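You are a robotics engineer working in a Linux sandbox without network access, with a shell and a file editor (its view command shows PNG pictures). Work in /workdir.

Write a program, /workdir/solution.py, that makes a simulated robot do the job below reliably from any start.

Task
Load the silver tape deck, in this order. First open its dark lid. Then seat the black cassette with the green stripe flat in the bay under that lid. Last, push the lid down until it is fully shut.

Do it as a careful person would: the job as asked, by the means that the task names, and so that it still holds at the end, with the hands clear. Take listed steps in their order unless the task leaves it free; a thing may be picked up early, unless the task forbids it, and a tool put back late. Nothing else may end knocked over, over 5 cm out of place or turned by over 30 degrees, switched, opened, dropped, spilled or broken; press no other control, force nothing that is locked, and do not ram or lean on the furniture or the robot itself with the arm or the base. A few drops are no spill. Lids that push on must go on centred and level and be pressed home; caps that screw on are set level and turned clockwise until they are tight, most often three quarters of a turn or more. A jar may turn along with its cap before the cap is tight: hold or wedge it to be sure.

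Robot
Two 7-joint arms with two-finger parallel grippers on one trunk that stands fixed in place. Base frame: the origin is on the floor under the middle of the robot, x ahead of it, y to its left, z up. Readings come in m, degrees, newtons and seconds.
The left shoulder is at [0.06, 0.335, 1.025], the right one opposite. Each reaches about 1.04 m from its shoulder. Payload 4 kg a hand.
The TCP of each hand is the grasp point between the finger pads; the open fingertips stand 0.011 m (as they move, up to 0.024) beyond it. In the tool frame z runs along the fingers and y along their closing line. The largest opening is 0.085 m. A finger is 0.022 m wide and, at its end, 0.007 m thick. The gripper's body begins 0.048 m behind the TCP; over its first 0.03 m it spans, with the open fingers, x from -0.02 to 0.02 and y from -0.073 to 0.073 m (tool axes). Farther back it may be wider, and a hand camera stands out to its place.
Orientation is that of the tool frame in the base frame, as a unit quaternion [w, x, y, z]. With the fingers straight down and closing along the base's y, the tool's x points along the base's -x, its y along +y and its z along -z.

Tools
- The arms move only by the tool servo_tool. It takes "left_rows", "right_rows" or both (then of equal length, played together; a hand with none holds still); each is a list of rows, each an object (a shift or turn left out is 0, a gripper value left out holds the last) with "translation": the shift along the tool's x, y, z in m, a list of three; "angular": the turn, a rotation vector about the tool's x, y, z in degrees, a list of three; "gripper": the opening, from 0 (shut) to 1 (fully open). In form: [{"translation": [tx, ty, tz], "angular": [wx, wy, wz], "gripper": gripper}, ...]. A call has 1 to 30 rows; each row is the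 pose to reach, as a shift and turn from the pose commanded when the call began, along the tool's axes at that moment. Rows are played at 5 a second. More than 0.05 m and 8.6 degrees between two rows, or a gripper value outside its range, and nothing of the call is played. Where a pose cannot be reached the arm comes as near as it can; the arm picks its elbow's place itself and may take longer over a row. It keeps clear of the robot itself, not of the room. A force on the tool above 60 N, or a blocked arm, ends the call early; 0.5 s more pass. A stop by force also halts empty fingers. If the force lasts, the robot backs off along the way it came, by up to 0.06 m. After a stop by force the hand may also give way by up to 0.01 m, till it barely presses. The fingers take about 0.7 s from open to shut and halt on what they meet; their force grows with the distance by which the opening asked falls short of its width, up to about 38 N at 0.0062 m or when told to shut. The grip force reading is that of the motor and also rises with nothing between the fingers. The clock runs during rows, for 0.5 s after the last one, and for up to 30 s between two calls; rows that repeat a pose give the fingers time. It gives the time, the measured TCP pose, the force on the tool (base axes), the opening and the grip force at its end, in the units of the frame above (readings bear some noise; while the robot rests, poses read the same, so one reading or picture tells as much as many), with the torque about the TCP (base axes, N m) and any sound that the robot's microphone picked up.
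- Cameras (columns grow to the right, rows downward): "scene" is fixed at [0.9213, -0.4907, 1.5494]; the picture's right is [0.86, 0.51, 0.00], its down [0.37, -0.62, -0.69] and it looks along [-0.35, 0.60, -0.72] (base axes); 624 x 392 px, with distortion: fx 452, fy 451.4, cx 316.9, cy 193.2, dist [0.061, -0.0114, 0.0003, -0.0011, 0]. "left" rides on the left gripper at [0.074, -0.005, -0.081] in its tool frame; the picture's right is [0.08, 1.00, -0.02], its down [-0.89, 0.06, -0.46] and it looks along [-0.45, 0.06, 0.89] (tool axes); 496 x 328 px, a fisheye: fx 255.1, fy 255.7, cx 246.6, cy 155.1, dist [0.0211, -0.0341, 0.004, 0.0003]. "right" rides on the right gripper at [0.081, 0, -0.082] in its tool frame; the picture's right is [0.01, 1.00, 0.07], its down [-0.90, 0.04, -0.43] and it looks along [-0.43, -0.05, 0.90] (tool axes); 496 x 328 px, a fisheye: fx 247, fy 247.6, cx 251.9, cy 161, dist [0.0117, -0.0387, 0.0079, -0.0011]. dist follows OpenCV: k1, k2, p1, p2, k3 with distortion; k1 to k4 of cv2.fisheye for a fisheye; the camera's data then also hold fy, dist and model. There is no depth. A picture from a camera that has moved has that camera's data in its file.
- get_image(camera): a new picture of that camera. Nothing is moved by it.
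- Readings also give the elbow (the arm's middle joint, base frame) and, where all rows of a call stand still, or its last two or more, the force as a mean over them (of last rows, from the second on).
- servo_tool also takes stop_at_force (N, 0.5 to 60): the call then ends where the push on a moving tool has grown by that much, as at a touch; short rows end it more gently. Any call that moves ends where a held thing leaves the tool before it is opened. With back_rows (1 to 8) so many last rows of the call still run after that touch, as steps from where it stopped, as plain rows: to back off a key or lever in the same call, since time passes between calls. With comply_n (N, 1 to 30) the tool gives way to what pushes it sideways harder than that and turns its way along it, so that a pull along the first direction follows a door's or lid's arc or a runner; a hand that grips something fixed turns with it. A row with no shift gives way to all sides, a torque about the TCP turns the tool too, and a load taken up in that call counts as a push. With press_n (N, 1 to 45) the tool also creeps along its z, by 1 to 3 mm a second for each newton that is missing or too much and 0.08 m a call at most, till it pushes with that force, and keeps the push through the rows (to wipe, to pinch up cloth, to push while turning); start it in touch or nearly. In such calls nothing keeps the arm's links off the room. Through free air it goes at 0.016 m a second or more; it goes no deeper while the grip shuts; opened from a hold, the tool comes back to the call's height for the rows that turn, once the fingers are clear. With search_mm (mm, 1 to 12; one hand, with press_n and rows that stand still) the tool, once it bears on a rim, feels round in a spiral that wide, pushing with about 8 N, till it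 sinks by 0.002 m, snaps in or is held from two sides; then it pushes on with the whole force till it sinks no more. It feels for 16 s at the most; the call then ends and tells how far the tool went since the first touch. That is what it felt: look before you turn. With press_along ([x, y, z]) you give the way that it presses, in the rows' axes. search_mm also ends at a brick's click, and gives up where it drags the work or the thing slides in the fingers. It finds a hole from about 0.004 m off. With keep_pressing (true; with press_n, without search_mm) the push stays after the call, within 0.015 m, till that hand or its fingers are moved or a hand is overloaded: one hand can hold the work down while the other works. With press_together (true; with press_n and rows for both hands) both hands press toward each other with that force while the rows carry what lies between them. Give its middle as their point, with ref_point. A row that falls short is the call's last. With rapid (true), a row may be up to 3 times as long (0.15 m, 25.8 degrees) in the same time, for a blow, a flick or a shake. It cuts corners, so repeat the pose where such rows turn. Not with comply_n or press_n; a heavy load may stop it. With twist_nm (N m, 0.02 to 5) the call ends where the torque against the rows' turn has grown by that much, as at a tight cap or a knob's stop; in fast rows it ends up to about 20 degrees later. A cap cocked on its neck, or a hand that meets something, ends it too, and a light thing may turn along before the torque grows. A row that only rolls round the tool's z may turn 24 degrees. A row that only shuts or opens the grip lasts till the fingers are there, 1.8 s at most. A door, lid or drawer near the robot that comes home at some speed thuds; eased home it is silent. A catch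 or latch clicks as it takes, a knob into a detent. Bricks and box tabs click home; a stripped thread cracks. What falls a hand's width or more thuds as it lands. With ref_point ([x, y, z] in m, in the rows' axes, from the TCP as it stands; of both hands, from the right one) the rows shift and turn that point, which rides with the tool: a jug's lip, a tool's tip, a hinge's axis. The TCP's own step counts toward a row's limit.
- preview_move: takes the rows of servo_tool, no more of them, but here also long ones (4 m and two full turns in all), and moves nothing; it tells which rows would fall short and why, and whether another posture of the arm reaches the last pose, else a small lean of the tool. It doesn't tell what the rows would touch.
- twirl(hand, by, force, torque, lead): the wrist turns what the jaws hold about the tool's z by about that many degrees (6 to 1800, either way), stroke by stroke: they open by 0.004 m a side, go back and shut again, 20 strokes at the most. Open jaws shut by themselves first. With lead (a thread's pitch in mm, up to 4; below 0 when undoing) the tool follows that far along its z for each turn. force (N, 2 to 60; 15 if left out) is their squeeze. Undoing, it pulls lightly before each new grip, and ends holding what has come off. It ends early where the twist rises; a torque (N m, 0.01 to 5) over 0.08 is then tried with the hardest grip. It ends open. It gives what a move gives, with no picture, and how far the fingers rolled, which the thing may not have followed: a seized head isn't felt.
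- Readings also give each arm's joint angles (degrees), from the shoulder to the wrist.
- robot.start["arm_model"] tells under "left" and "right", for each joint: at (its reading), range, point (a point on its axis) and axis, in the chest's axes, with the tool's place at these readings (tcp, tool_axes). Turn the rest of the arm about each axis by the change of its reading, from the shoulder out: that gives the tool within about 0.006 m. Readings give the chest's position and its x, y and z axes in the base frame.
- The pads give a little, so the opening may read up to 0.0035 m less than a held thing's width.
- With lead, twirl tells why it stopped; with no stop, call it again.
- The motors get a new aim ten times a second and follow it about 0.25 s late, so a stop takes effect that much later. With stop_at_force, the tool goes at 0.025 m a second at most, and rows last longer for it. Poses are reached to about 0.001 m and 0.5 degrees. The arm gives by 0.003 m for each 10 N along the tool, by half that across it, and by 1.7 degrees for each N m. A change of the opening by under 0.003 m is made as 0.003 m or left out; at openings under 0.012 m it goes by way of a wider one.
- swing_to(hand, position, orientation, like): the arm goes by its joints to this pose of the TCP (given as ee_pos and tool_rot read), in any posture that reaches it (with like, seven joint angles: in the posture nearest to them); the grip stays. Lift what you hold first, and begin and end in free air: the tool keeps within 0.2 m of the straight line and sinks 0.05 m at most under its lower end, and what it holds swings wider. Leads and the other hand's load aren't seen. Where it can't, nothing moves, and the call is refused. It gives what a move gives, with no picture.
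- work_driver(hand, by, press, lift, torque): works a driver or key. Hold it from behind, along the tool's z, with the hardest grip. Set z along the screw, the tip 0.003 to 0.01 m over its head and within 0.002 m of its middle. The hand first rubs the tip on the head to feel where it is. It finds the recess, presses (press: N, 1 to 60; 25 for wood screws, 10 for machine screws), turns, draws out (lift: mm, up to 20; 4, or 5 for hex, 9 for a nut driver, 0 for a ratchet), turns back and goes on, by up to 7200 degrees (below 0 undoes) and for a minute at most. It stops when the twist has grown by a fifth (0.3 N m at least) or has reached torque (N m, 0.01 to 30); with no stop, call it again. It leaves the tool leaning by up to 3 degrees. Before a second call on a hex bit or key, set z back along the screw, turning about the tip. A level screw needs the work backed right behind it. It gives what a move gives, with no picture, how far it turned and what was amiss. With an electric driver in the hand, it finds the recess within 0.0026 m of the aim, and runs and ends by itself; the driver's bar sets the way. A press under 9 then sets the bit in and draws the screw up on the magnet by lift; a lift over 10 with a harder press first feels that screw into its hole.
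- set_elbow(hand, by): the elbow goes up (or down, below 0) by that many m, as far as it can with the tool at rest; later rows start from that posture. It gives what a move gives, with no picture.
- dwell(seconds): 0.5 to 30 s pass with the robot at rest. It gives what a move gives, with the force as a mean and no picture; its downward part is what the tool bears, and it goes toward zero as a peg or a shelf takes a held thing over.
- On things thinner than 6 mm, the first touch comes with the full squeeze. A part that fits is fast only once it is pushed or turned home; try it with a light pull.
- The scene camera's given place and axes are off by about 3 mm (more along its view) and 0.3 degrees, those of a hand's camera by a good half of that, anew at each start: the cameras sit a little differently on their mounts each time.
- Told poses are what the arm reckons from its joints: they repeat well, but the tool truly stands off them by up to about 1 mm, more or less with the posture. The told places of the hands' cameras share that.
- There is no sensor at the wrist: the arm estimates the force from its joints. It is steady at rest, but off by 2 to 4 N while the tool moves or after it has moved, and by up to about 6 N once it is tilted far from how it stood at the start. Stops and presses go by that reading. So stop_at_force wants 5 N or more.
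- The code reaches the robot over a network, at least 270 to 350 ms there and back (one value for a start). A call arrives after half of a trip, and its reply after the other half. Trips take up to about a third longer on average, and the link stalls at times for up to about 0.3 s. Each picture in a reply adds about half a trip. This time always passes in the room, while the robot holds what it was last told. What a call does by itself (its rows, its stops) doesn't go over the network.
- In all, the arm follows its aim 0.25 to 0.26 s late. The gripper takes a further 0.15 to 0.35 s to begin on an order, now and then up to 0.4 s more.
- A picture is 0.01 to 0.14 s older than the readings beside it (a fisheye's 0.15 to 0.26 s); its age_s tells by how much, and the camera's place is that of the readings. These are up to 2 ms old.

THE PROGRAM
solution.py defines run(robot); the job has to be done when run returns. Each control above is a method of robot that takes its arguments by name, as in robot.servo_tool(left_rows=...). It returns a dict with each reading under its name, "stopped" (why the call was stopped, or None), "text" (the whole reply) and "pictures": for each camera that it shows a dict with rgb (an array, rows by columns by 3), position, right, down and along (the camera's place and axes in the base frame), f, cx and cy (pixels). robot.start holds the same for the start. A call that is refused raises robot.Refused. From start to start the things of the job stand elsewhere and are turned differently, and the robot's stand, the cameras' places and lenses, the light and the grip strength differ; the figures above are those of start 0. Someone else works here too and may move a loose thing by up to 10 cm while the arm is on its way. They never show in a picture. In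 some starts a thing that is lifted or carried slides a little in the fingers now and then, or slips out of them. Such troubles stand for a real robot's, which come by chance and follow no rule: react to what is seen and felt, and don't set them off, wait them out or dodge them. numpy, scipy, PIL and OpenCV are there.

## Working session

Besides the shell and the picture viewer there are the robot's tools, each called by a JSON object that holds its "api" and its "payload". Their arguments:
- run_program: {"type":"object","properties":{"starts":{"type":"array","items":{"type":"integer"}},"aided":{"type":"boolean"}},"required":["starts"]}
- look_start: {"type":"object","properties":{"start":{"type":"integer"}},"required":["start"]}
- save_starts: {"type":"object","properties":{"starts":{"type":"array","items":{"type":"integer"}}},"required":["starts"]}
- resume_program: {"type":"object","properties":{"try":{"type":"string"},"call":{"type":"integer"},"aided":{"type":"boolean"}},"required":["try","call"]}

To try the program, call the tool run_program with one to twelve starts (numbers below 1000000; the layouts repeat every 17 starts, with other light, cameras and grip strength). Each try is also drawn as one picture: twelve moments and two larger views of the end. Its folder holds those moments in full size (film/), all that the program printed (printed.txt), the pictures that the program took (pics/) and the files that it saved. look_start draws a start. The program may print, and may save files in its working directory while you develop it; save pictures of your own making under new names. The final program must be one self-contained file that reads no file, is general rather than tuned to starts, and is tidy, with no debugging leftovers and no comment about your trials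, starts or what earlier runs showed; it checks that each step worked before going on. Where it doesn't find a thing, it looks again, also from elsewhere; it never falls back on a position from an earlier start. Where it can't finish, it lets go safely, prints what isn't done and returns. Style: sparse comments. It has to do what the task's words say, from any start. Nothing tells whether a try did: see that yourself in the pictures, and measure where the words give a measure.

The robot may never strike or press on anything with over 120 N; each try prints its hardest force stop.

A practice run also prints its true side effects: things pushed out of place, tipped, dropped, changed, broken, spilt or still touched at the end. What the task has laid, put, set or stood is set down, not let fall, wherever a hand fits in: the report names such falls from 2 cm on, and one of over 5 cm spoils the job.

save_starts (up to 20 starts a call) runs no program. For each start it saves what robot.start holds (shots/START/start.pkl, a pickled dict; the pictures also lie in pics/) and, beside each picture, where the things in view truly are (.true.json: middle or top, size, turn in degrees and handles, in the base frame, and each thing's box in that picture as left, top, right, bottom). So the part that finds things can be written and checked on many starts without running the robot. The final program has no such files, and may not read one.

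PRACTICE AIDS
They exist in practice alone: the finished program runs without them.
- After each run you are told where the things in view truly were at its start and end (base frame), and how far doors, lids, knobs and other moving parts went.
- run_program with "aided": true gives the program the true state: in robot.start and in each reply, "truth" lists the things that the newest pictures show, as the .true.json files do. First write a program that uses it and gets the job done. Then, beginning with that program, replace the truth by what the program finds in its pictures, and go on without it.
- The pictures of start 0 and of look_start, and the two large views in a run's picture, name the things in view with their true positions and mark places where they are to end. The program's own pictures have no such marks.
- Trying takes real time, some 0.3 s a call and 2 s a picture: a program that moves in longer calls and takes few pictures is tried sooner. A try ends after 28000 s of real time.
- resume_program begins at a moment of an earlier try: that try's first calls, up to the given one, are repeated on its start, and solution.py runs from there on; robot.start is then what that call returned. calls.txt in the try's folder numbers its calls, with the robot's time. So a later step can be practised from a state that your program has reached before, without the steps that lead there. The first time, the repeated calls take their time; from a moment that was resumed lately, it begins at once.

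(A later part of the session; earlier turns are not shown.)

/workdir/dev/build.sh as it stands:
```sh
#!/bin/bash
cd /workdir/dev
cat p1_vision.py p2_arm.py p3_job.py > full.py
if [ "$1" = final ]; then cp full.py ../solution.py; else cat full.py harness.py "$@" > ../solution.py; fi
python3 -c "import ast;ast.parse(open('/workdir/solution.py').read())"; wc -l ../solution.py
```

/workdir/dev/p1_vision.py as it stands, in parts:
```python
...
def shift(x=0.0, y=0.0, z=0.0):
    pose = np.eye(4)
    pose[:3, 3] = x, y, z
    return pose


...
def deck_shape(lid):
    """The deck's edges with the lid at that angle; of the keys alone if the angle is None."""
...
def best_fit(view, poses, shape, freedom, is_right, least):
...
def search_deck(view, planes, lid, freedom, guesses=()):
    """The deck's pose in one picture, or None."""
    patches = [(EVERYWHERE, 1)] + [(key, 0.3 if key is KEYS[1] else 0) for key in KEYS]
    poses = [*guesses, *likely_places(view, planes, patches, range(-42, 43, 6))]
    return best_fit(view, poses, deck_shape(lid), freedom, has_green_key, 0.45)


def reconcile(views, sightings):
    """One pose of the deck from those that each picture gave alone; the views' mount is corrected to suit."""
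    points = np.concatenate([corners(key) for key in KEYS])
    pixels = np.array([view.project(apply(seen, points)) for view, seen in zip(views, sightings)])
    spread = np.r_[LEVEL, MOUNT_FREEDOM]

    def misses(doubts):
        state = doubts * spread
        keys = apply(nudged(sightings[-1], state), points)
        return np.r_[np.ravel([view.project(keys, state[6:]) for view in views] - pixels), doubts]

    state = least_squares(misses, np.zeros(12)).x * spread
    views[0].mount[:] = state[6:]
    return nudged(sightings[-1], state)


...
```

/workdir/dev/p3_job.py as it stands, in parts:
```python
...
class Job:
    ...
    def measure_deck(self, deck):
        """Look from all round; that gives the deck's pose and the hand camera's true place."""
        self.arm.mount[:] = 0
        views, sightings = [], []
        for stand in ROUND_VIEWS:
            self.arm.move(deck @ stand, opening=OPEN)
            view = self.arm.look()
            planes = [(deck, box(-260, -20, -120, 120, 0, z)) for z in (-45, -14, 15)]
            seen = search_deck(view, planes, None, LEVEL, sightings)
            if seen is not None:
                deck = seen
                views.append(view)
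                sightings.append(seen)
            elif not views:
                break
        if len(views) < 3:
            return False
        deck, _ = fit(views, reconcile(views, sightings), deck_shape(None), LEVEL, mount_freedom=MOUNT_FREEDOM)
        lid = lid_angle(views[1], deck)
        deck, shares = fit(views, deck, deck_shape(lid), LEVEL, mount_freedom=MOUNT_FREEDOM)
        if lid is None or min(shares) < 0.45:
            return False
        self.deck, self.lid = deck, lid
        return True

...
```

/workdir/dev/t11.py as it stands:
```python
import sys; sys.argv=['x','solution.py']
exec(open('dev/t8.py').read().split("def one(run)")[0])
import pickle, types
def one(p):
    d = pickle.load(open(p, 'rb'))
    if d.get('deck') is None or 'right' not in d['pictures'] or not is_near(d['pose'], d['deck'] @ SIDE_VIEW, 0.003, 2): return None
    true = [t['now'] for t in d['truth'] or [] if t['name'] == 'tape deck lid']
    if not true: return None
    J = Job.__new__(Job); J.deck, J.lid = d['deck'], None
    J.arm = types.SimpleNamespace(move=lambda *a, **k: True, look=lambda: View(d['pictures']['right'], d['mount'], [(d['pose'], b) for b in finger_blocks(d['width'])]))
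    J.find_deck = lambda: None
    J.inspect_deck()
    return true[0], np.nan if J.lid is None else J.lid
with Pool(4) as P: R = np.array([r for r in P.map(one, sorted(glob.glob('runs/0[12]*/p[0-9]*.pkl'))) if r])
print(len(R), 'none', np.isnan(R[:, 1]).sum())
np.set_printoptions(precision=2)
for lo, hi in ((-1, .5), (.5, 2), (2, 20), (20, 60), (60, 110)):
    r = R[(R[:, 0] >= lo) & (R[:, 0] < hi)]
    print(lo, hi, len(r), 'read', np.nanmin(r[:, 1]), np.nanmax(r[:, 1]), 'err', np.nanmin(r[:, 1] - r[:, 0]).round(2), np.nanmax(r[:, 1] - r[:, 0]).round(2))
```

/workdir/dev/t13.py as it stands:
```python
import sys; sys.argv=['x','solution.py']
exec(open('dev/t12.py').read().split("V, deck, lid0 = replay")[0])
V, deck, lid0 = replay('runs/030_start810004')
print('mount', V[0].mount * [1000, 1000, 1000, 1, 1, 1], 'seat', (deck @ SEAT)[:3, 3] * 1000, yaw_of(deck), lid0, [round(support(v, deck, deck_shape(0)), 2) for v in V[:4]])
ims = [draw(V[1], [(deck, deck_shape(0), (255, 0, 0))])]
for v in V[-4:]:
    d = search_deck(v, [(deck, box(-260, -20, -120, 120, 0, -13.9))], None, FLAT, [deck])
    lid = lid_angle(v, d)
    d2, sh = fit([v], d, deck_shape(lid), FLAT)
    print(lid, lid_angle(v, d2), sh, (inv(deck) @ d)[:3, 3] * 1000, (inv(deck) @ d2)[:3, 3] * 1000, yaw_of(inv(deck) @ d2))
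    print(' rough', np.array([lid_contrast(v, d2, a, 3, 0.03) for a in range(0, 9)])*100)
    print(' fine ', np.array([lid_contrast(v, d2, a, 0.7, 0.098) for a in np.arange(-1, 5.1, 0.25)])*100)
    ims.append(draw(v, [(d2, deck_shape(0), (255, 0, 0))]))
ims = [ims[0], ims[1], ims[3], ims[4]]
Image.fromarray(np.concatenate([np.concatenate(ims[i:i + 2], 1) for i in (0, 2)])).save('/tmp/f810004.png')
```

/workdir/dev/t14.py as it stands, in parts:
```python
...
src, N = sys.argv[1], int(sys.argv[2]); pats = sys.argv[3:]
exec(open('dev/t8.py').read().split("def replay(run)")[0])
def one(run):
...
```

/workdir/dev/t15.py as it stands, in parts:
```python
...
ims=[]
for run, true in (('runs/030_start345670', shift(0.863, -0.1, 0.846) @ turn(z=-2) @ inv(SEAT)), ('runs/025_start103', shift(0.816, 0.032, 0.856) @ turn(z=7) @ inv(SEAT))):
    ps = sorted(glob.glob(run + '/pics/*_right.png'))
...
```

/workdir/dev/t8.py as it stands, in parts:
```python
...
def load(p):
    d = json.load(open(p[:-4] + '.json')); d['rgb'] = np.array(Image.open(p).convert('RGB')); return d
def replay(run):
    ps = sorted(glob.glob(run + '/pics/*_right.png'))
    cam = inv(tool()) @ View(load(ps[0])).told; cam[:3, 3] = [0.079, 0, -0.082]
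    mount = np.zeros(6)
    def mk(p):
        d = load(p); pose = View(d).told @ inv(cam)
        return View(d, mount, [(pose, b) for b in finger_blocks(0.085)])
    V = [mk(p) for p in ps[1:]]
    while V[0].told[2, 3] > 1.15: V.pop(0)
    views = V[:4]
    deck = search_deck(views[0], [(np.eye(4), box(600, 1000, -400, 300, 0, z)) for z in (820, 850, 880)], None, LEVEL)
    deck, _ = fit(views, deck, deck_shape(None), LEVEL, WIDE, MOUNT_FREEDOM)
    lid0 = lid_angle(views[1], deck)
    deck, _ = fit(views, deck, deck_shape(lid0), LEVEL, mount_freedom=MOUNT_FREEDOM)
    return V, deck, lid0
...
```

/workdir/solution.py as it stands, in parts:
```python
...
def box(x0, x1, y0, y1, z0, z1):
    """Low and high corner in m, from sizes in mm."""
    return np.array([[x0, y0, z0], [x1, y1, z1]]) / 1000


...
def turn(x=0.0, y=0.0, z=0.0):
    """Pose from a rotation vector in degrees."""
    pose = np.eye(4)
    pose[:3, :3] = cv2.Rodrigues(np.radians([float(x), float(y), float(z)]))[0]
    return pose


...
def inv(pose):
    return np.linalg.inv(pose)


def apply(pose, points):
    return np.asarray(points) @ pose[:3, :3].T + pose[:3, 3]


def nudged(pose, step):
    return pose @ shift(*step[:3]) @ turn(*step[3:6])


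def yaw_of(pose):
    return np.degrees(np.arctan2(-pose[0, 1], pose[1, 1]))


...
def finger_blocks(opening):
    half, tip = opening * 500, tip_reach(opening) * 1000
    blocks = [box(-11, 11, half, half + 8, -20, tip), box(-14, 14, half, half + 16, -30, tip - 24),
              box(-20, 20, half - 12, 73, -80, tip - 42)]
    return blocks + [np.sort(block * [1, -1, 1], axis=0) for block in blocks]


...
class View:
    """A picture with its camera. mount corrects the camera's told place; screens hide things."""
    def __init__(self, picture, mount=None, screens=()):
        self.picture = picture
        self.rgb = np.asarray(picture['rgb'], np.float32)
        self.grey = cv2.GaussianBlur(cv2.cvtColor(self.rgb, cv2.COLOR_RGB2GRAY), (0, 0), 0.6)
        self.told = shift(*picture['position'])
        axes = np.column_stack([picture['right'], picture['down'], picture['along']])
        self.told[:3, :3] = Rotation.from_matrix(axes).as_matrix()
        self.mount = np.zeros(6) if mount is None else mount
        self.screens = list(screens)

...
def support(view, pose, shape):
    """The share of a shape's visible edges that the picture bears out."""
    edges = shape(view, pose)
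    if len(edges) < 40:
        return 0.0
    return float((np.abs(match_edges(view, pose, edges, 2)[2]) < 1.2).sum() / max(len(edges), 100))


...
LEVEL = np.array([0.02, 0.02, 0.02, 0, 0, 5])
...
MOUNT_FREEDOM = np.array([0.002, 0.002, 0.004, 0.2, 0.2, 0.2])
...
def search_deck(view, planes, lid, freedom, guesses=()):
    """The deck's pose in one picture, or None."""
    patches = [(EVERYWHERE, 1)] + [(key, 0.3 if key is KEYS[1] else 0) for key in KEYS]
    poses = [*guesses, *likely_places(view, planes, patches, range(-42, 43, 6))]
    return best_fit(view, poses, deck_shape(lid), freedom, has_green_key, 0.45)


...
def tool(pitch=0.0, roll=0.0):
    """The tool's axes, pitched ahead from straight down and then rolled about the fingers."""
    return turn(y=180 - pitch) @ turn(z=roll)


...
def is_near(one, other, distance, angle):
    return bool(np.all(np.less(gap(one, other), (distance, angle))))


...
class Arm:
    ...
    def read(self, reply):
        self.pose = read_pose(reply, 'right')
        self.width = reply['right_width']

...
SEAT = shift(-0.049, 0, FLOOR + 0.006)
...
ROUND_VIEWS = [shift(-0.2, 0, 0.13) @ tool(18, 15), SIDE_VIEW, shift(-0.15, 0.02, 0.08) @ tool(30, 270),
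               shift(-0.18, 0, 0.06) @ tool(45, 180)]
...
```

View /tmp/f.png

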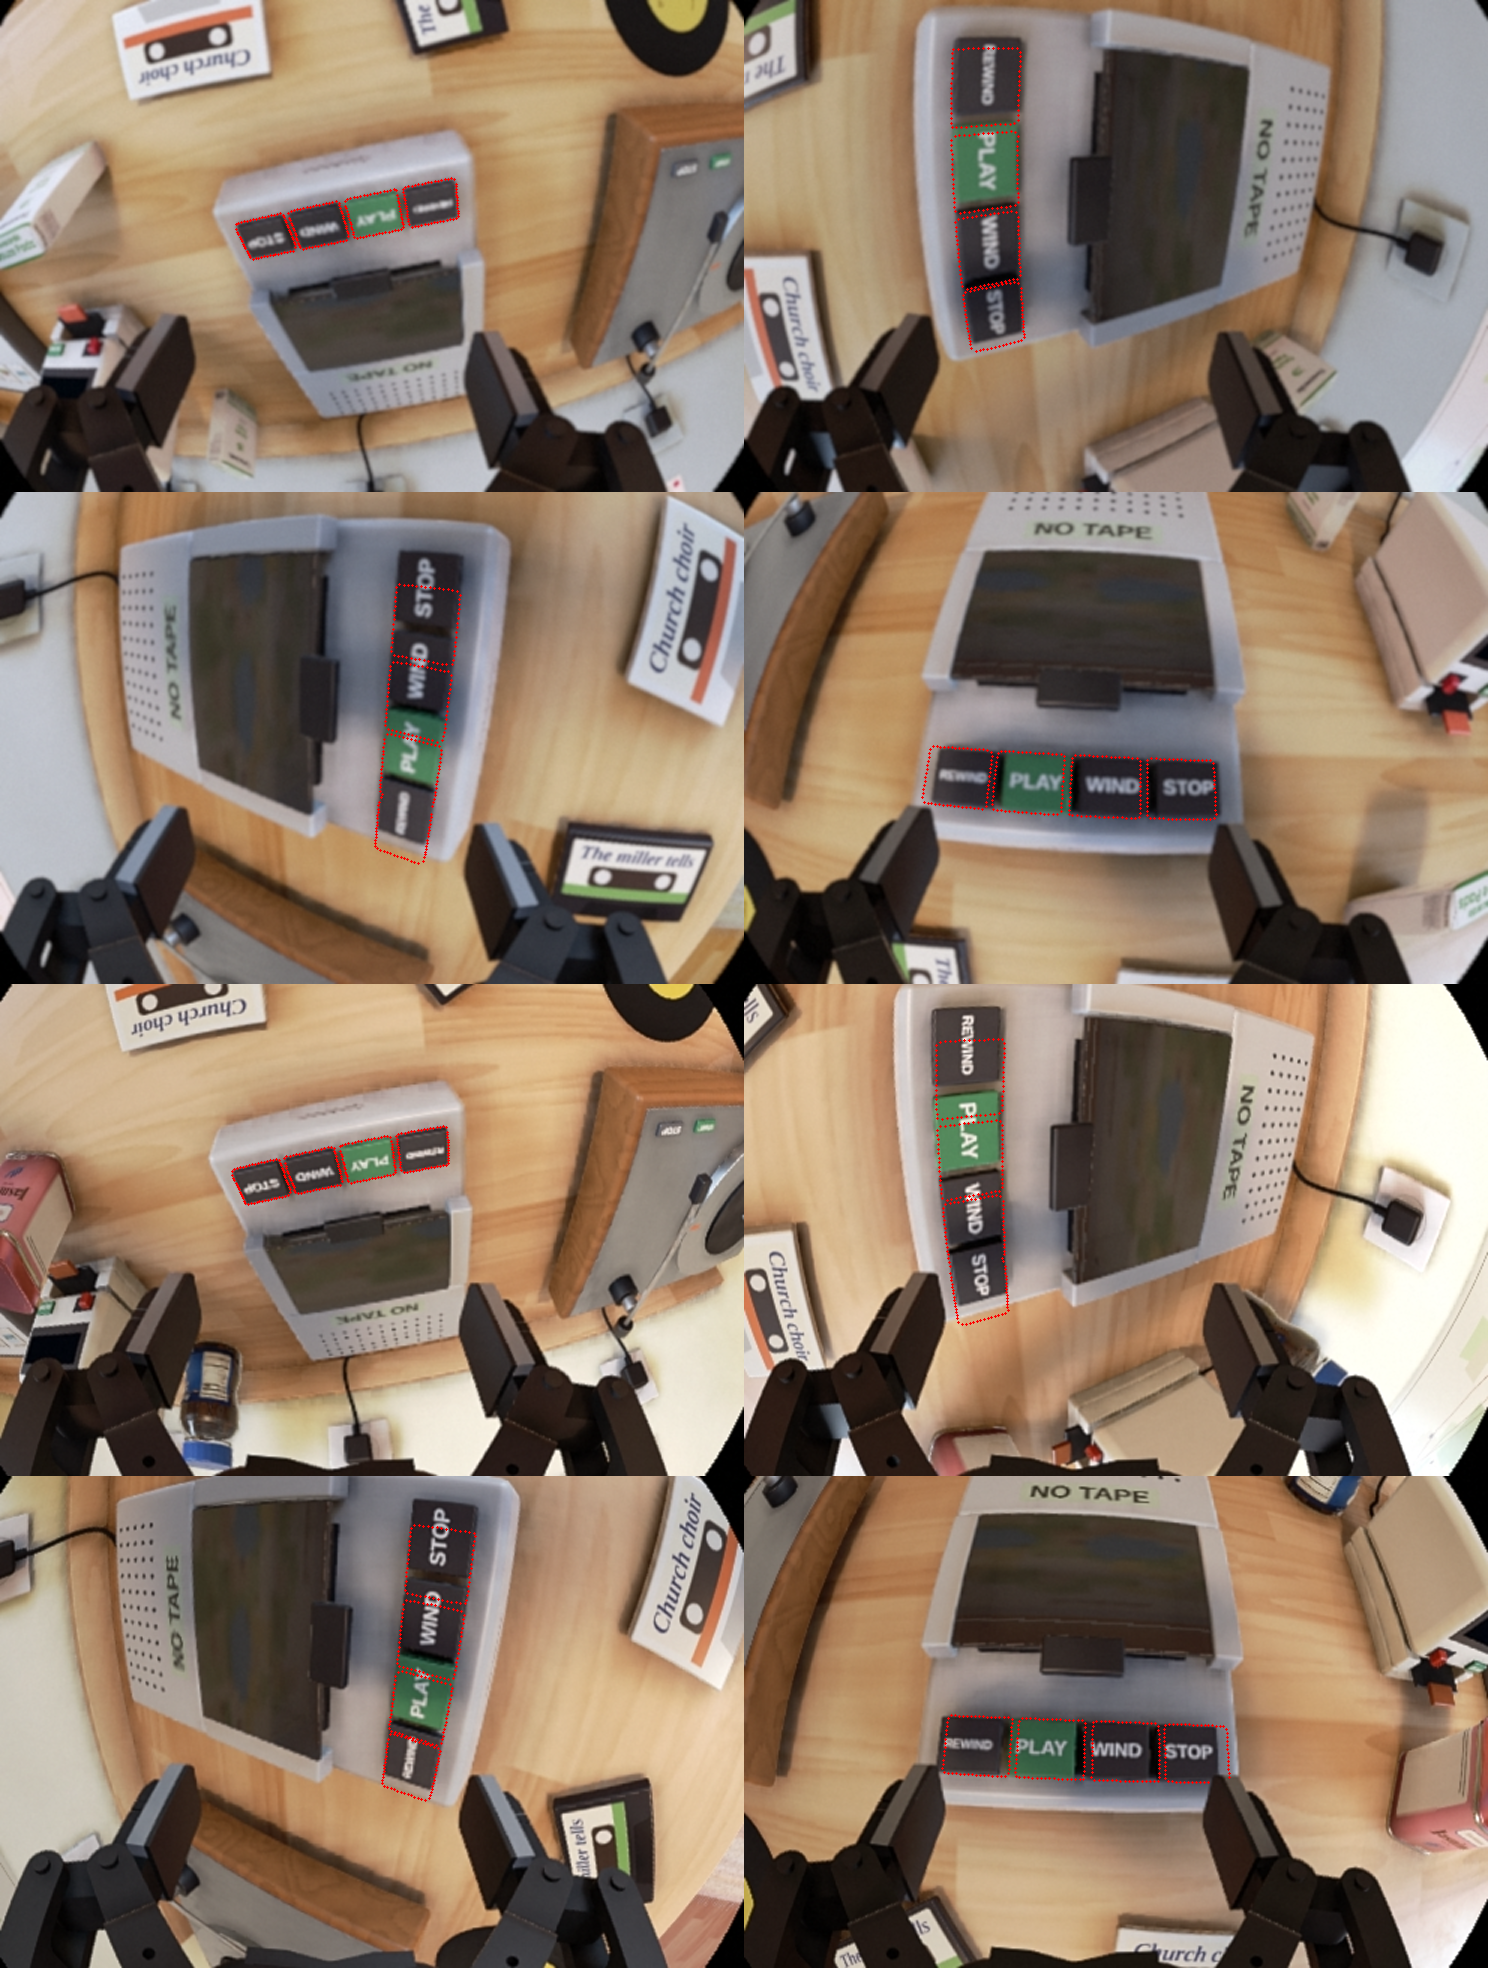

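```bash
cd /workdir; python3 - <<'E'
p='dev/p1_vision.py'; s=open(p).read()
old="""    return best_fit(view, poses, deck_shape(lid), freedom, has_green_key, 0.45)
"""
new="""    deck = best_fit(view, poses, deck_shape(lid), freedom, has_green_key, 0.45)
    along_keys = [] if deck is None else [deck @ shift(y=y) for y in np.linspace(-0.02, 0.02, 9)]
    return best_fit(view, along_keys, deck_shape(lid), freedom, has_green_key, 0.45)
"""
assert s.count(old)==1; open(p,'w').write(s.replace(old,new))
E
dev/build.sh final
OMP_NUM_THREADS=1 timeout 570 python3 dev/t14.py solution.py 6 'runs/030_*' 'runs/028_*' 'runs/025_*'
```

```text
1063 ../solution.py
 12349 True [ 882.  -185.9  853.9] 0.0 [ 1.8  0.9  1.3 -0.1 -0.   0.2] 0.78 3.1s | 0.8 0.2 0.2 0.2 0.1 0.3
  2040 True [898.1 -82.8 851.9] 0.0 [ 0.5  0.3 -2.6  0.   0.2  0.1] 0.82 3.0s | 0.2 0.1 0.2 0.2 0.2 0.1
 23451 True [868.6 -50.9 859.8] 0.0 [-0.7  2.  -6.5  0.   0.1 -0.1] 0.81 3.1s | 0.1 0.3 0.2 0.1 0.1 0.1
 31162 True [815.7  31.3 857.2] 0.25 [ 0.8  1.2 -0.7 -0.   0.   0.1] 0.82 3.1s | 0.1 0.2 0.2 0.1 0.1 0.2
345670 True [ 861.9 -100.5  846.9] 0.25 [ 3.   2.7 -0.7 -0.1  0.1 -0.1] 0.8 2.9s | 0.0 0.2 0.1 0.0 0.0 0.2
  4567 True [ 861.9 -127.2  859.5] 0.0 [ 0.2  1.2 -0.7 -0.  -0.1  0.3] 0.79 2.9s | 0.2 0.1 0.1 0.3 0.2 0.3
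  4575 True [859.1 -29.  855.3] 0.25 [-1.5  0.6 -0.8 -0.   0.1  0.3] 0.82 2.8s | 0.0 0.2 0.2 0.1 0.2 0.2
 56791 True [ 860.2 -129.   856.9] 0.25 [ 0.1  0.5 -2.  -0.1  0.1  0.2] 0.8 2.8s | 0.1 0.1 0.1 0.2 0.2 0.1
 60625 True [ 851.9 -117.9  850.1] 0.0 [ 0.7  0.5 -2.8  0.2 -0.1  0. ] 0.77 2.9s | 0.1 0.3 0.2 0.2 0.1 0.1
  7722 True [ 872.6 -148.3  844.7] 0.0 [-0.8  2.3  1.9 -0.1  0.1  0. ] 0.79 3.0s | 0.1 0.2 0.2 0.1 0.2 0.2
810004 True [837.9 -62.9 859.8] 0.0 [ 0.5  1.1 -5.8 -0.1 -0.2  0.4] 0.76 3.0s | 0.1 0.2 0.3 0.1 0.2 0.3
  9118 True [861.6  20.7 842.7] 0.0 [-1.6  0.2 -2.3  0.  -0.   0.1] 0.76 3.0s | 0.1 0.0 0.1 0.1 0.1 0.2
   111 True [863.  -99.9 843.5] 0.25 [ 0.4 -1.2  2.4 -0.1  0.2 -0. ] 0.82 2.9s | 0.1 0.2 0.1 0.1 0.1 0.1
   112 True [ 844.8 -149.4  849.8] -0.25 [-0.4  0.1 -0.7 -0.   0.3 -0.2] 0.79 2.9s | 0.2 0.1 0.1 0.4 0.0 0.1
   113 True [ 860.7 -128.1  857.9] 0.0 [-0.4  2.1  1.1  0.  -0.2  0.4] 0.77 3.0s | 0.2 0.1 0.1 0.1 0.4 0.1
   114 True [ 848.3 -115.   854.8] 0.0 [ 1.5 -0.3 -2.4 -0.1 -0.1  0.5] 0.81 3.0s | 0.0 0.1 0.2 0.1 0.3 0.2
   115 True [882.6 -29.8 848.6] 0.0 [-0.2  0.1  0.3  0.2  0.2  0.2] 0.82 3.0s | 0.1 0.1 0.1 0.1 0.1 0.1
   116 True [ 807.6 -231.1  845.6] 0.25 [-2.9  0.2 -1.5 -0.1 -0.1  0. ] 0.8 3.1s | 30.0 0.1 30.3 0.2 29.9 0.0
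   117 True [858.4  23.2 852. ] 0.0 [0.1 0.3 1.4 0.2 0.  0.1] 0.81 3.0s | 0.2 0.2 0.1 0.2 0.1 0.3
   118 True [870.1 -68.7 850.4] 0.0 [ 1.6 -0.5  0.3 -0.   0.2  0.2] 0.81 2.9s | 0.1 0.1 0.2 0.0 0.1 0.2
500017 True [882.7 -31.3 846.6] 0.0 [-0.2 -1.6 -1.2 -0.1 -0.   0. ] 0.79 3.1s | 0.2 0.1 0.1 0.2 0.1 0.1
  7301 True [870.1 -50.6 858. ] 0.0 [ 1.9  0.  -1.5  0.2  0.1  0.2] 0.81 3.1s | 0.2 0.1 0.3 0.1 0.1 0.1
 88042 True [870.8 -68.4 850.8] 0.25 [-0.3  0.5  2.5  0.1 -0.   0. ] 0.8 3.0s | 0.1 0.0 0.1 0.1 0.1 0.1
999001 True [882.2 -31.  848.6] 0.0 [-2.6  0.6 -3.4 -0.2 -0.   0.2] 0.82 3.0s | 0.2 0.1 0.2 0.1 0.1 0.2
   102 True [896.8 -83.9 850.7] 0.0 [ 0.  -0.3 -4.2  0.   0.1 -0. ] 0.79 3.1s | 0.2 0.1 0.3 0.3 0.3 0.1
   103 True [815.1  31.  855.9] 0.0 [-2.7 -0.6 -4.2  0.2 -0.  -0.1] 0.81 3.1s | 0.2 0.2 0.2 0.2 0.0 6.2
   104 True [859.6 -31.  855.5] 0.0 [ 0.4  1.1 -0.5 -0.1  0.1  0.3] 0.82 3.1s | 0.1 0.1 0.1 0.2 0.1 0.2
   105 True [ 852.2 -117.7  850.1] 0.0 [-1.3  2.3 -1.6 -0.2 -0.1  0.1] 0.78 3.1s | 0.3 0.1 0.1 0.0 0.0 0.1
   106 True [ 872.9 -149.9  845.8] 0.25 [ 0.3  2.   0.4 -0.  -0.   0.3] 0.78 2.9s | 0.1 0.0 0.1 0.1 0.3 0.0
   107 True [838.9 -62.  859.2] 0.25 [ 0.1 -0.6 -0.  -0.1  0.1  0. ] 0.8 3.0s | 0.2 0.2 0.1 0.2 0.2 0.1
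   108 True [860.8  19.4 843.1] 0.25 [ 0.2  0.5 -3.9 -0.1  0.1 -0. ] 0.79 3.0s | 0.3 0.1 0.6 0.1 0.2 0.4
   109 True [ 882.5 -187.7  851.8] 0.25 [ 0.  -1.5 -1.6 -0.1  0.1 -0. ] 0.8 3.0s | 0.1 0.1 0.2 0.1 0.1 0.1
   110 True [869.  -50.4 858.9] 0.0 [ 0.6  1.5  0.3  0.  -0.1  0.4] 0.77 2.9s | 0.1 0.1 0.1 0.2 0.2 25.1
```

```bash
cd /workdir; cat > dev/t16.py <<'E'
import sys, types; sys.argv=['x','solution.py']
exec(open('dev/t8.py').read().split("def replay(run)")[0])
for run, K, true in (('runs/028_start116', 1, shift(.8076, -.2311, .8456) @ turn(z=-6.5)), ('runs/025_start110', 6, shift(.869, -.0504, .8589) @ turn(z=5)), ('runs/025_start103', 6, shift(.8151, .031, .8559) @ turn(z=7))):
    true = true @ inv(SEAT)
    ps = sorted(glob.glob(run + '/pics/*_right.png'))
    cam = inv(tool()) @ View(load(ps[0])).told; cam[:3, 3] = [0.079, 0, -0.082]
    D = [load(p) for p in ps[1:5]]
    rng = np.random.default_rng(int(run.split('start')[1]))
    for k in range(K + 1): err = rng.normal(size=6) * MOUNT_FREEDOM * 1.3
    print(run, err * [1000, 1000, 1000, 1, 1, 1])
    mount = np.zeros(6); V = []
    for d in D:
        told = View(d).told; t = nudged(told, err)
        V.append(View({**d, 'position': t[:3, 3], 'right': t[:3, 0], 'down': t[:3, 1], 'along': t[:3, 2]}, mount, [(told @ inv(cam), b) for b in finger_blocks(0.085)]))
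    deck = View(D[0]).told @ inv(cam) @ inv(ROUND_VIEWS[0]); deck = shift(*deck[:3, 3]) @ turn(z=yaw_of(deck))
    S_ = []
    for v in V:
        planes = [(deck, box(-260, -20, -120, 120, 0, z)) for z in (-45, -14, 15)]
        seen = search_deck(v, planes, None, LEVEL, S_); full = search_deck(v, planes, 0, LEVEL, S_)
        for n, p, l in (('keys', seen, None), ('full', full, 0)):
            print(' ', n, *([None] if p is None else (apply(inv(true) @ p, [-0.14, 0, 0]) * 1000 + [140, 0, 0], round(yaw_of(inv(true) @ p), 1), round(support(v, p, deck_shape(l)), 2))), end='   ')
        print()
        if seen is not None: S_.append(seen); deck = seen
E
python3 dev/t16.py
```

```text
runs/028_start116 [ 1.3 -2.3 -4.1  0.   0.4 -0.1]
  keys [-2.3  7.2  0.1] 0.2 0.9     full [-2.9  7.2  0.7] 0.2 0.92   
  keys [4.4 3.4 3.9] 0.3 0.82     full [4.3 3.5 4.4] 0.3 0.86   
  keys [-19.3 -43.5  39. ] 0.2 0.66     full [-5.3 -4.  -2.7] 0.2 0.81   
  keys [ 1.8 -3.   3.9] -0.1 0.61     full [ 1.8 -5.9  3.4] 0.1 0.8   
runs/025_start110 [ 4.4 -1.3  2.9  0.3  0.1  0.2]
  keys [-0.3  5.9 -3.6] -0.2 0.84     full [-0.4  5.9 -3.7] -0.2 0.9   
  keys [ 6.7  2.7 -0.8] -1.1 0.78     full [ 5.7  2.7 -0.9] 0.1 0.86   
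  keys [-18.1 -33.8  31.7] -0.4 0.58     full [-1.9 -1.5 -5.5] -0.2 0.82   
  keys [ 3.3 -1.1  2. ] -0.3 0.58     full [ 4.  -4.6 -0.7] -0.2 0.78   
runs/025_start103 [-1.   0.8  3.5 -0.1  0.3 -0.3]
  keys [ 8.2  2.1 -3.4] 0.1 0.88     full [ 7.4  2.1 -2.5] 0.1 0.91   
  keys [ 6.4 -5.4 -2.9] -1.1 0.81     full [ 5.5 -5.5 -3. ] 0.2 0.84   
  keys [-13.3 -20.   28. ] -0.1 0.59     full [ 0.3  5.8 -7.2] 0.2 0.84   
  keys [ 0.  -3.2 -7.6] -0.1 0.65     full [ 0.1 -3.3 -8.2] -0.1 0.82   
```

```bash
cd /workdir; python3 - <<'E'
p='dev/p1_vision.py'; s=open(p).read()
old="def reconcile("
new='''def sight_deck(view, near):
    """The deck's pose in one close picture, by its keys and shut lid or else by the keys alone, or None."""
    planes = [(near, box(-260, -20, -120, 120, 0, z)) for z in (-45, -14, 15)]
    deck = search_deck(view, planes, 0, LEVEL, [near])
    if deck is None or support(view, deck, deck_shape(0)) < 0.65:
        return search_deck(view, planes, None, LEVEL, [near])
    return deck


def reconcile('''
assert s.count(old)==1; open(p,'w').write(s.replace(old,new))
p='dev/p3_job.py'; s=open(p).read()
old=s[s.index("            planes = [(deck, box(-260, -20, -120, 120, 0, z)) for z in (-45, -14, 15)]\n            seen"):s.index("            elif not views:")]
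new='''            seen = sight_deck(view, deck)
            if seen is not None and (not views or is_near(seen, deck, 0.028, 5)):
                views.append(view)
                sightings.append(seen)
                deck = sightings[0]
'''
s=s.replace(old,new)
old="        if lid is None or min(shares) < 0.45:\n"
new="        if lid is None or min(shares) < 0.55 or np.abs(self.arm.mount / MOUNT_FREEDOM).max() > 6:\n"
assert s.count(old)==1; open(p,'w').write(s.replace(old,new))
E
dev/build.sh final; sed -n '/def measure_deck/,/def over/p' solution.py
OMP_NUM_THREADS=1 timeout 575 python3 dev/t14.py solution.py 6 'runs/030_*' 'runs/028_*' 'runs/025_*' | sed -E 's/\[[^]]*\]//g'
```

```text
1071 ../solution.py
    def measure_deck(self, deck):
        """Look from all round; that gives the deck's pose and the hand camera's true place."""
        self.arm.mount[:] = 0
        views, sightings = [], []
        for stand in ROUND_VIEWS:
            self.arm.move(deck @ stand, opening=OPEN)
            view = self.arm.look()
            seen = sight_deck(view, deck)
            if seen is not None and (not views or is_near(seen, deck, 0.028, 5)):
                views.append(view)
                sightings.append(seen)
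                deck = sightings[0]
            elif not views:
                break
        if len(views) < 3:
            return False
        deck, _ = fit(views, reconcile(views, sightings), deck_shape(None), LEVEL, mount_freedom=MOUNT_FREEDOM)
        lid = lid_angle(views[1], deck)
        deck, shares = fit(views, deck, deck_shape(lid), LEVEL, mount_freedom=MOUNT_FREEDOM)
        if lid is None or min(shares) < 0.55 or np.abs(self.arm.mount / MOUNT_FREEDOM).max() > 6:
            return False
        self.deck, self.lid = deck, lid
        return True

    def inspect_deck(self):
        """Update the deck's place and its lid's angle."""
        self.arm.move(self.deck @ SIDE_VIEW, opening=OPEN)
        view = self.arm.look()
        deck = search_deck(view, [(self.deck, box(-260, -20, -120, 120, 0, -13.9))], None, FLAT, [self.deck])
        lid = None if deck is None else lid_angle(view, deck)
        if lid is not None:
            deck, _ = fit([view], deck, deck_shape(lid), FLAT)
            lid = lid_angle(view, deck)
        if lid is None:
            self.arm.move(self.deck @ CLEAR)
            self.find_deck()
        else:
            self.deck, self.lid = deck, lid

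    def over(self, pose, pitch, roll):
 12349 True  0.0  0.78 4.5s | 0.0 0.2 0.2 0.2 0.1 0.3
  2040 True  0.0  0.82 4.5s | 0.2 0.1 0.2 0.2 0.2 0.1
 23451 True  0.0  0.81 4.4s | 0.1 0.3 0.2 0.1 0.1 0.1
 31162 True  0.25  0.82 4.4s | 0.1 0.2 0.2 0.1 0.1 0.2
345670 True  0.25  0.8 4.7s | 0.0 0.2 0.1 0.0 0.0 0.2
  4567 True  0.0  0.79 4.8s | 0.2 0.1 0.1 0.3 0.2 0.3
  4575 True  0.25  0.82 4.7s | 0.0 0.2 0.2 0.1 0.2 0.2
 56791 True  0.25  0.8 4.8s | 0.1 0.1 0.1 0.2 0.2 0.1
 60625 True  0.0  0.77 4.9s | 0.1 0.3 0.2 0.2 0.1 0.1
  7722 True  0.0  0.79 5.0s | 0.1 0.2 0.2 0.1 0.2 0.2
810004 True  0.0  0.76 5.0s | 0.1 0.2 0.3 0.1 0.2 0.3
  9118 True  0.0  0.76 4.9s | 0.1 0.0 0.1 0.1 0.1 0.2
   111 True  0.25  0.82 5.3s | 0.1 0.2 0.1 0.1 0.1 0.1
   112 True  -0.25  0.79 5.3s | 0.2 0.1 0.1 0.4 0.0 0.1
   113 True  0.0  0.77 5.4s | 0.2 0.1 0.1 0.1 0.4 0.1
   114 True  0.0  0.81 5.5s | 0.0 0.1 0.2 0.1 0.3 0.2
   115 True  0.0  0.82 5.2s | 0.1 0.1 0.1 0.1 0.1 0.1
   116 True  0.25  0.8 5.3s | 0.1 0.1 0.1 0.2 0.2 0.0
   117 True  0.0  0.81 5.2s | 0.2 0.2 0.1 0.2 0.1 0.3
   118 True  0.0  0.81 5.2s | 0.1 0.1 0.2 0.0 0.1 0.2
500017 True  0.0  0.79 5.1s | 0.2 0.1 0.1 0.2 0.1 0.1
  7301 True  0.0  0.81 5.3s | 0.2 0.1 0.3 0.1 0.1 0.1
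 88042 True  0.25  0.8 5.1s | 0.1 0.0 0.1 0.1 0.1 0.1
999001 True  0.0  0.82 5.2s | 0.2 0.1 0.2 0.1 0.1 0.2
   102 True  0.0  0.79 4.9s | 0.2 0.1 0.3 0.3 0.3 0.1
   103 True  0.0  0.81 5.0s | 0.2 0.2 0.2 0.2 0.0 0.1
   104 True  0.0  0.82 4.8s | 0.1 0.1 0.1 0.2 0.1 0.2
   105 True  0.0  0.78 5.1s | 0.3 0.1 0.1 0.0 0.0 0.1
   106 True  0.25  0.78 5.1s | 0.1 0.0 0.1 0.1 0.3 0.0
   107 True  0.25  0.8 5.1s | 0.2 0.2 0.1 0.2 0.2 0.1
```

```bash
cd /workdir; OMP_NUM_THREADS=1 timeout 400 python3 dev/t11.py; python3 dev/t13.py | grep -v "rough\|fine" | cut -c1-40; OMP_NUM_THREADS=1 timeout 150 python3 dev/t14.py solution.py 6 'runs/025_start10[89]' 'runs/025_start110' | sed -E 's/\[[^]]*\]//g'; awk 'length>120' solution.py | wc -l
```

```text
100 none 0
-1 0.5 24 read 0.0 0.25 err 0.0 0.25
0.5 2 2 read 1.5 1.5 err 0.0 0.1
2 20 12 read 3.0 15.25 err -0.95 0.45
20 60 32 read 31.25 33.75 err -0.2 2.45
60 110 30 read 96.0 98.5 err -0.45 1.1
mount [ 0.5  1.1 -5.8 -0.1 -0.2  0.4] se
0.0 0.0 [0.8556034482758621] [-0.3  0.5 
0.25 0.25 [0.8663793103448276] [-0.4  0.
0.25 0.25 [0.8620689655172413] [-0.5  0.
0.5 0.0 [0.8577586206896551] [0.1 0.1 0.
   108 True  0.25  0.79 4.9s | 0.3 0.1 0.6 0.1 0.2 0.4
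   109 True  0.25  0.8 4.9s | 0.1 0.1 0.2 0.1 0.1 0.1
   110 True  0.0  0.77 4.7s | 0.1 0.1 0.1 0.2 0.2 0.1
0
```

{"api": "run_program", "payload": {"starts": [345670,810004]}}

```text
start 345670: the program ran to its end; ended at 139 s after 62 calls; force stops 0; side effects: none; picture: runs/031_start345670/film.png
truly, at the start (base frame, m): tape deck lid middle [0.859, -0.1, 0.858], turned to -0.0 degrees (shut 0.0, open 100.0); cassette tape middle [0.637, -0.008, 0.802], turned -174.0 degrees; tape deck bay top [0.863, -0.1, 0.84], turned -92.0 degrees; yellow label record middle [0.643, 0.196, 0.797], turned -4.0 degrees; record player stop key middle [0.775, 0.152, 0.862], slid to -0.0 (shut 0.0, open 0.002); box of gauze pads middle [0.688, -0.303, 0.848], turned 89.0 degrees; record player start key middle [0.776, 0.202, 0.862], slid to -0.0 (shut 0.0, open 0.002); cassette tape middle [0.638, -0.164, 0.802], turned -100.0 degrees
truly, at the end (base frame, m): tape deck lid middle [0.859, -0.1, 0.858], turned to -0.0 degrees (shut 0.0, open 100.0); cassette tape middle [0.862, -0.1, 0.846], turned -92.0 degrees; tape deck bay top [0.863, -0.1, 0.84], turned -92.0 degrees; tape deck play key middle [0.772, -0.08, 0.843], slid to -0.0 (shut 0.0, open 0.003); tape deck fast forward key middle [0.771, -0.116, 0.843], slid to -0.0 (shut 0.0, open 0.003); tape deck rewind key middle [0.773, -0.044, 0.843], slid to -0.0 (shut 0.0, open 0.003); tape deck stop key middle [0.77, -0.152, 0.843], slid to -0.0 (shut 0.0, open 0.003); cassette tape middle [0.638, -0.164, 0.802], turned -100.0 degrees; box of gauze pads middle [0.688, -0.303, 0.848], turned 89.0 degrees; tape deck middle [0.88, -0.101, 0.826], turned -92.0 degrees; record player stop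 key middle [0.775, 0.152, 0.862], slid to -0.0 (shut 0.0, open 0.002); record player start key middle [0.776, 0.202, 0.862], slid to -0.0 (shut 0.0, open 0.002); archive bench slide top drawer middle [0.745, -0.117, 0.669], slid to 0.0 (shut 0.0, open 0.368); slide scanner power switch middle [0.838, -0.369, 0.856], slid to 0.0 (shut 0.0, open 0.014); yellow label record middle [0.643, 0.196, 0.797], turned -4.0 degrees; record player tone arm middle [0.935, 0.173, 0.899], turned to -0.0 degrees (shut 0.0, open 4.0)
truly, parts that move: tape deck lid turns from 0 (shut) to 100 (open) degrees: -0 at the start, -0 to 97 on the way, -0 at the end; record player stop key slides from 0 (shut) to 2 (open) mm: -0 at the start, -0 to -0 on the way, -0 at the end; record player start key slides from 0 (shut) to 2 (open) mm: -0 at the start, -0 to -0 on the way, -0 at the end; tape deck fast forward key slides from 0 (shut) to 3 (open) mm: -0 at the start, -0 to -0 on the way, -0 at the end; tape deck play key slides from 0 (shut) to 3 (open) mm: -0 at the start, -0 to -0 on the way, -0 at the end; tape deck stop key slides from 0 (shut) to 3 (open) mm: -0 at the start, -0 to -0 on the way, -0 at the end; tape deck rewind key slides from 0 (shut) to 3 (open) mm: -0 at the start, -0 to -0 on the way, -0 at the end; archive bench slide top drawer slides from 0 (shut) to 368 (open) mm: 0 at the start, 0 to 0 on the way, 0 at the end
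Done: the cassette is seated and the lid is shut.

start 810004: the program ran to its end; ended at 159 s after 71 calls; force stops 0; side effects: none; picture: runs/031_start810004/film.png
truly, at the start (base frame, m): tape deck lid middle [0.836, -0.063, 0.872], turned to -0.0 degrees (shut 0.0, open 100.0); cassette tape middle [0.565, 0.022, 0.815], turned -123.0 degrees; tape deck bay top [0.839, -0.062, 0.853], turned -87.0 degrees; yellow label record middle [0.595, 0.214, 0.81], turned 0.0 degrees; record player stop key middle [0.73, 0.182, 0.875], slid to -0.0 (shut 0.0, open 0.002); record player start key middle [0.728, 0.232, 0.875], slid to -0.0 (shut 0.0, open 0.002); red label record middle [0.584, 0.424, 0.81], turned 32.0 degrees; cactus middle [0.664, -0.286, 0.89], turned 26.0 degrees; cassette tape middle [0.62, -0.145, 0.815], turned -95.0 degrees
truly, at the end (base frame, m): tape deck lid middle [0.835, -0.063, 0.872], turned to -0.0 degrees (shut 0.0, open 100.0); cassette tape middle [0.839, -0.062, 0.859], turned -88.0 degrees; tape deck bay top [0.839, -0.062, 0.853], turned -87.0 degrees; tape deck play key middle [0.747, -0.049, 0.856], slid to -0.0 (shut 0.0, open 0.003); tape deck fast forward key middle [0.749, -0.085, 0.856], slid to -0.0 (shut 0.0, open 0.003); tape deck rewind key middle [0.745, -0.014, 0.856], slid to -0.0 (shut 0.0, open 0.003); tape deck stop key middle [0.751, -0.121, 0.856], slid to -0.0 (shut 0.0, open 0.003); cassette tape middle [0.62, -0.145, 0.815], turned -95.0 degrees; cactus middle [0.664, -0.286, 0.89], turned 26.0 degrees; tape deck middle [0.856, -0.061, 0.839], turned -87.0 degrees; record player stop key middle [0.73, 0.182, 0.875], slid to -0.0 (shut 0.0, open 0.002); record player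 start key middle [0.728, 0.232, 0.875], slid to -0.0 (shut 0.0, open 0.002); archive bench slide top drawer middle [0.723, -0.089, 0.683], slid to 0.0 (shut 0.0, open 0.368); slide scanner power switch middle [0.837, -0.333, 0.869], slid to 0.0 (shut 0.0, open 0.014); yellow label record middle [0.595, 0.214, 0.81], turned 0.0 degrees; record player tone arm middle [0.889, 0.216, 0.913], turned to -0.0 degrees (shut 0.0, open 4.0)
truly, parts that move: tape deck lid turns from 0 (shut) to 100 (open) degrees: -0 at the start, -0 to 97.8 on the way, -0 at the end; record player stop key slides from 0 (shut) to 2 (open) mm: -0 at the start, -0 to -0 on the way, -0 at the end; record player start key slides from 0 (shut) to 2 (open) mm: -0 at the start, -0 to -0 on the way, -0 at the end; tape deck fast forward key slides from 0 (shut) to 3 (open) mm: -0 at the start, -0 to -0 on the way, -0 at the end; tape deck play key slides from 0 (shut) to 3 (open) mm: -0 at the start, -0 to -0 on the way, -0 at the end; tape deck stop key slides from 0 (shut) to 3 (open) mm: -0 at the start, -0 to -0 on the way, -0 at the end; tape deck rewind key slides from 0 (shut) to 3 (open) mm: -0 at the start, -0 to -0 on the way, -0 at the end; archive bench slide top drawer slides from 0 (shut) to 368 (open) mm: 0 at the start, 0 to 0 on the way, 0 at the end
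Done: the cassette is seated and the lid is shut.
```

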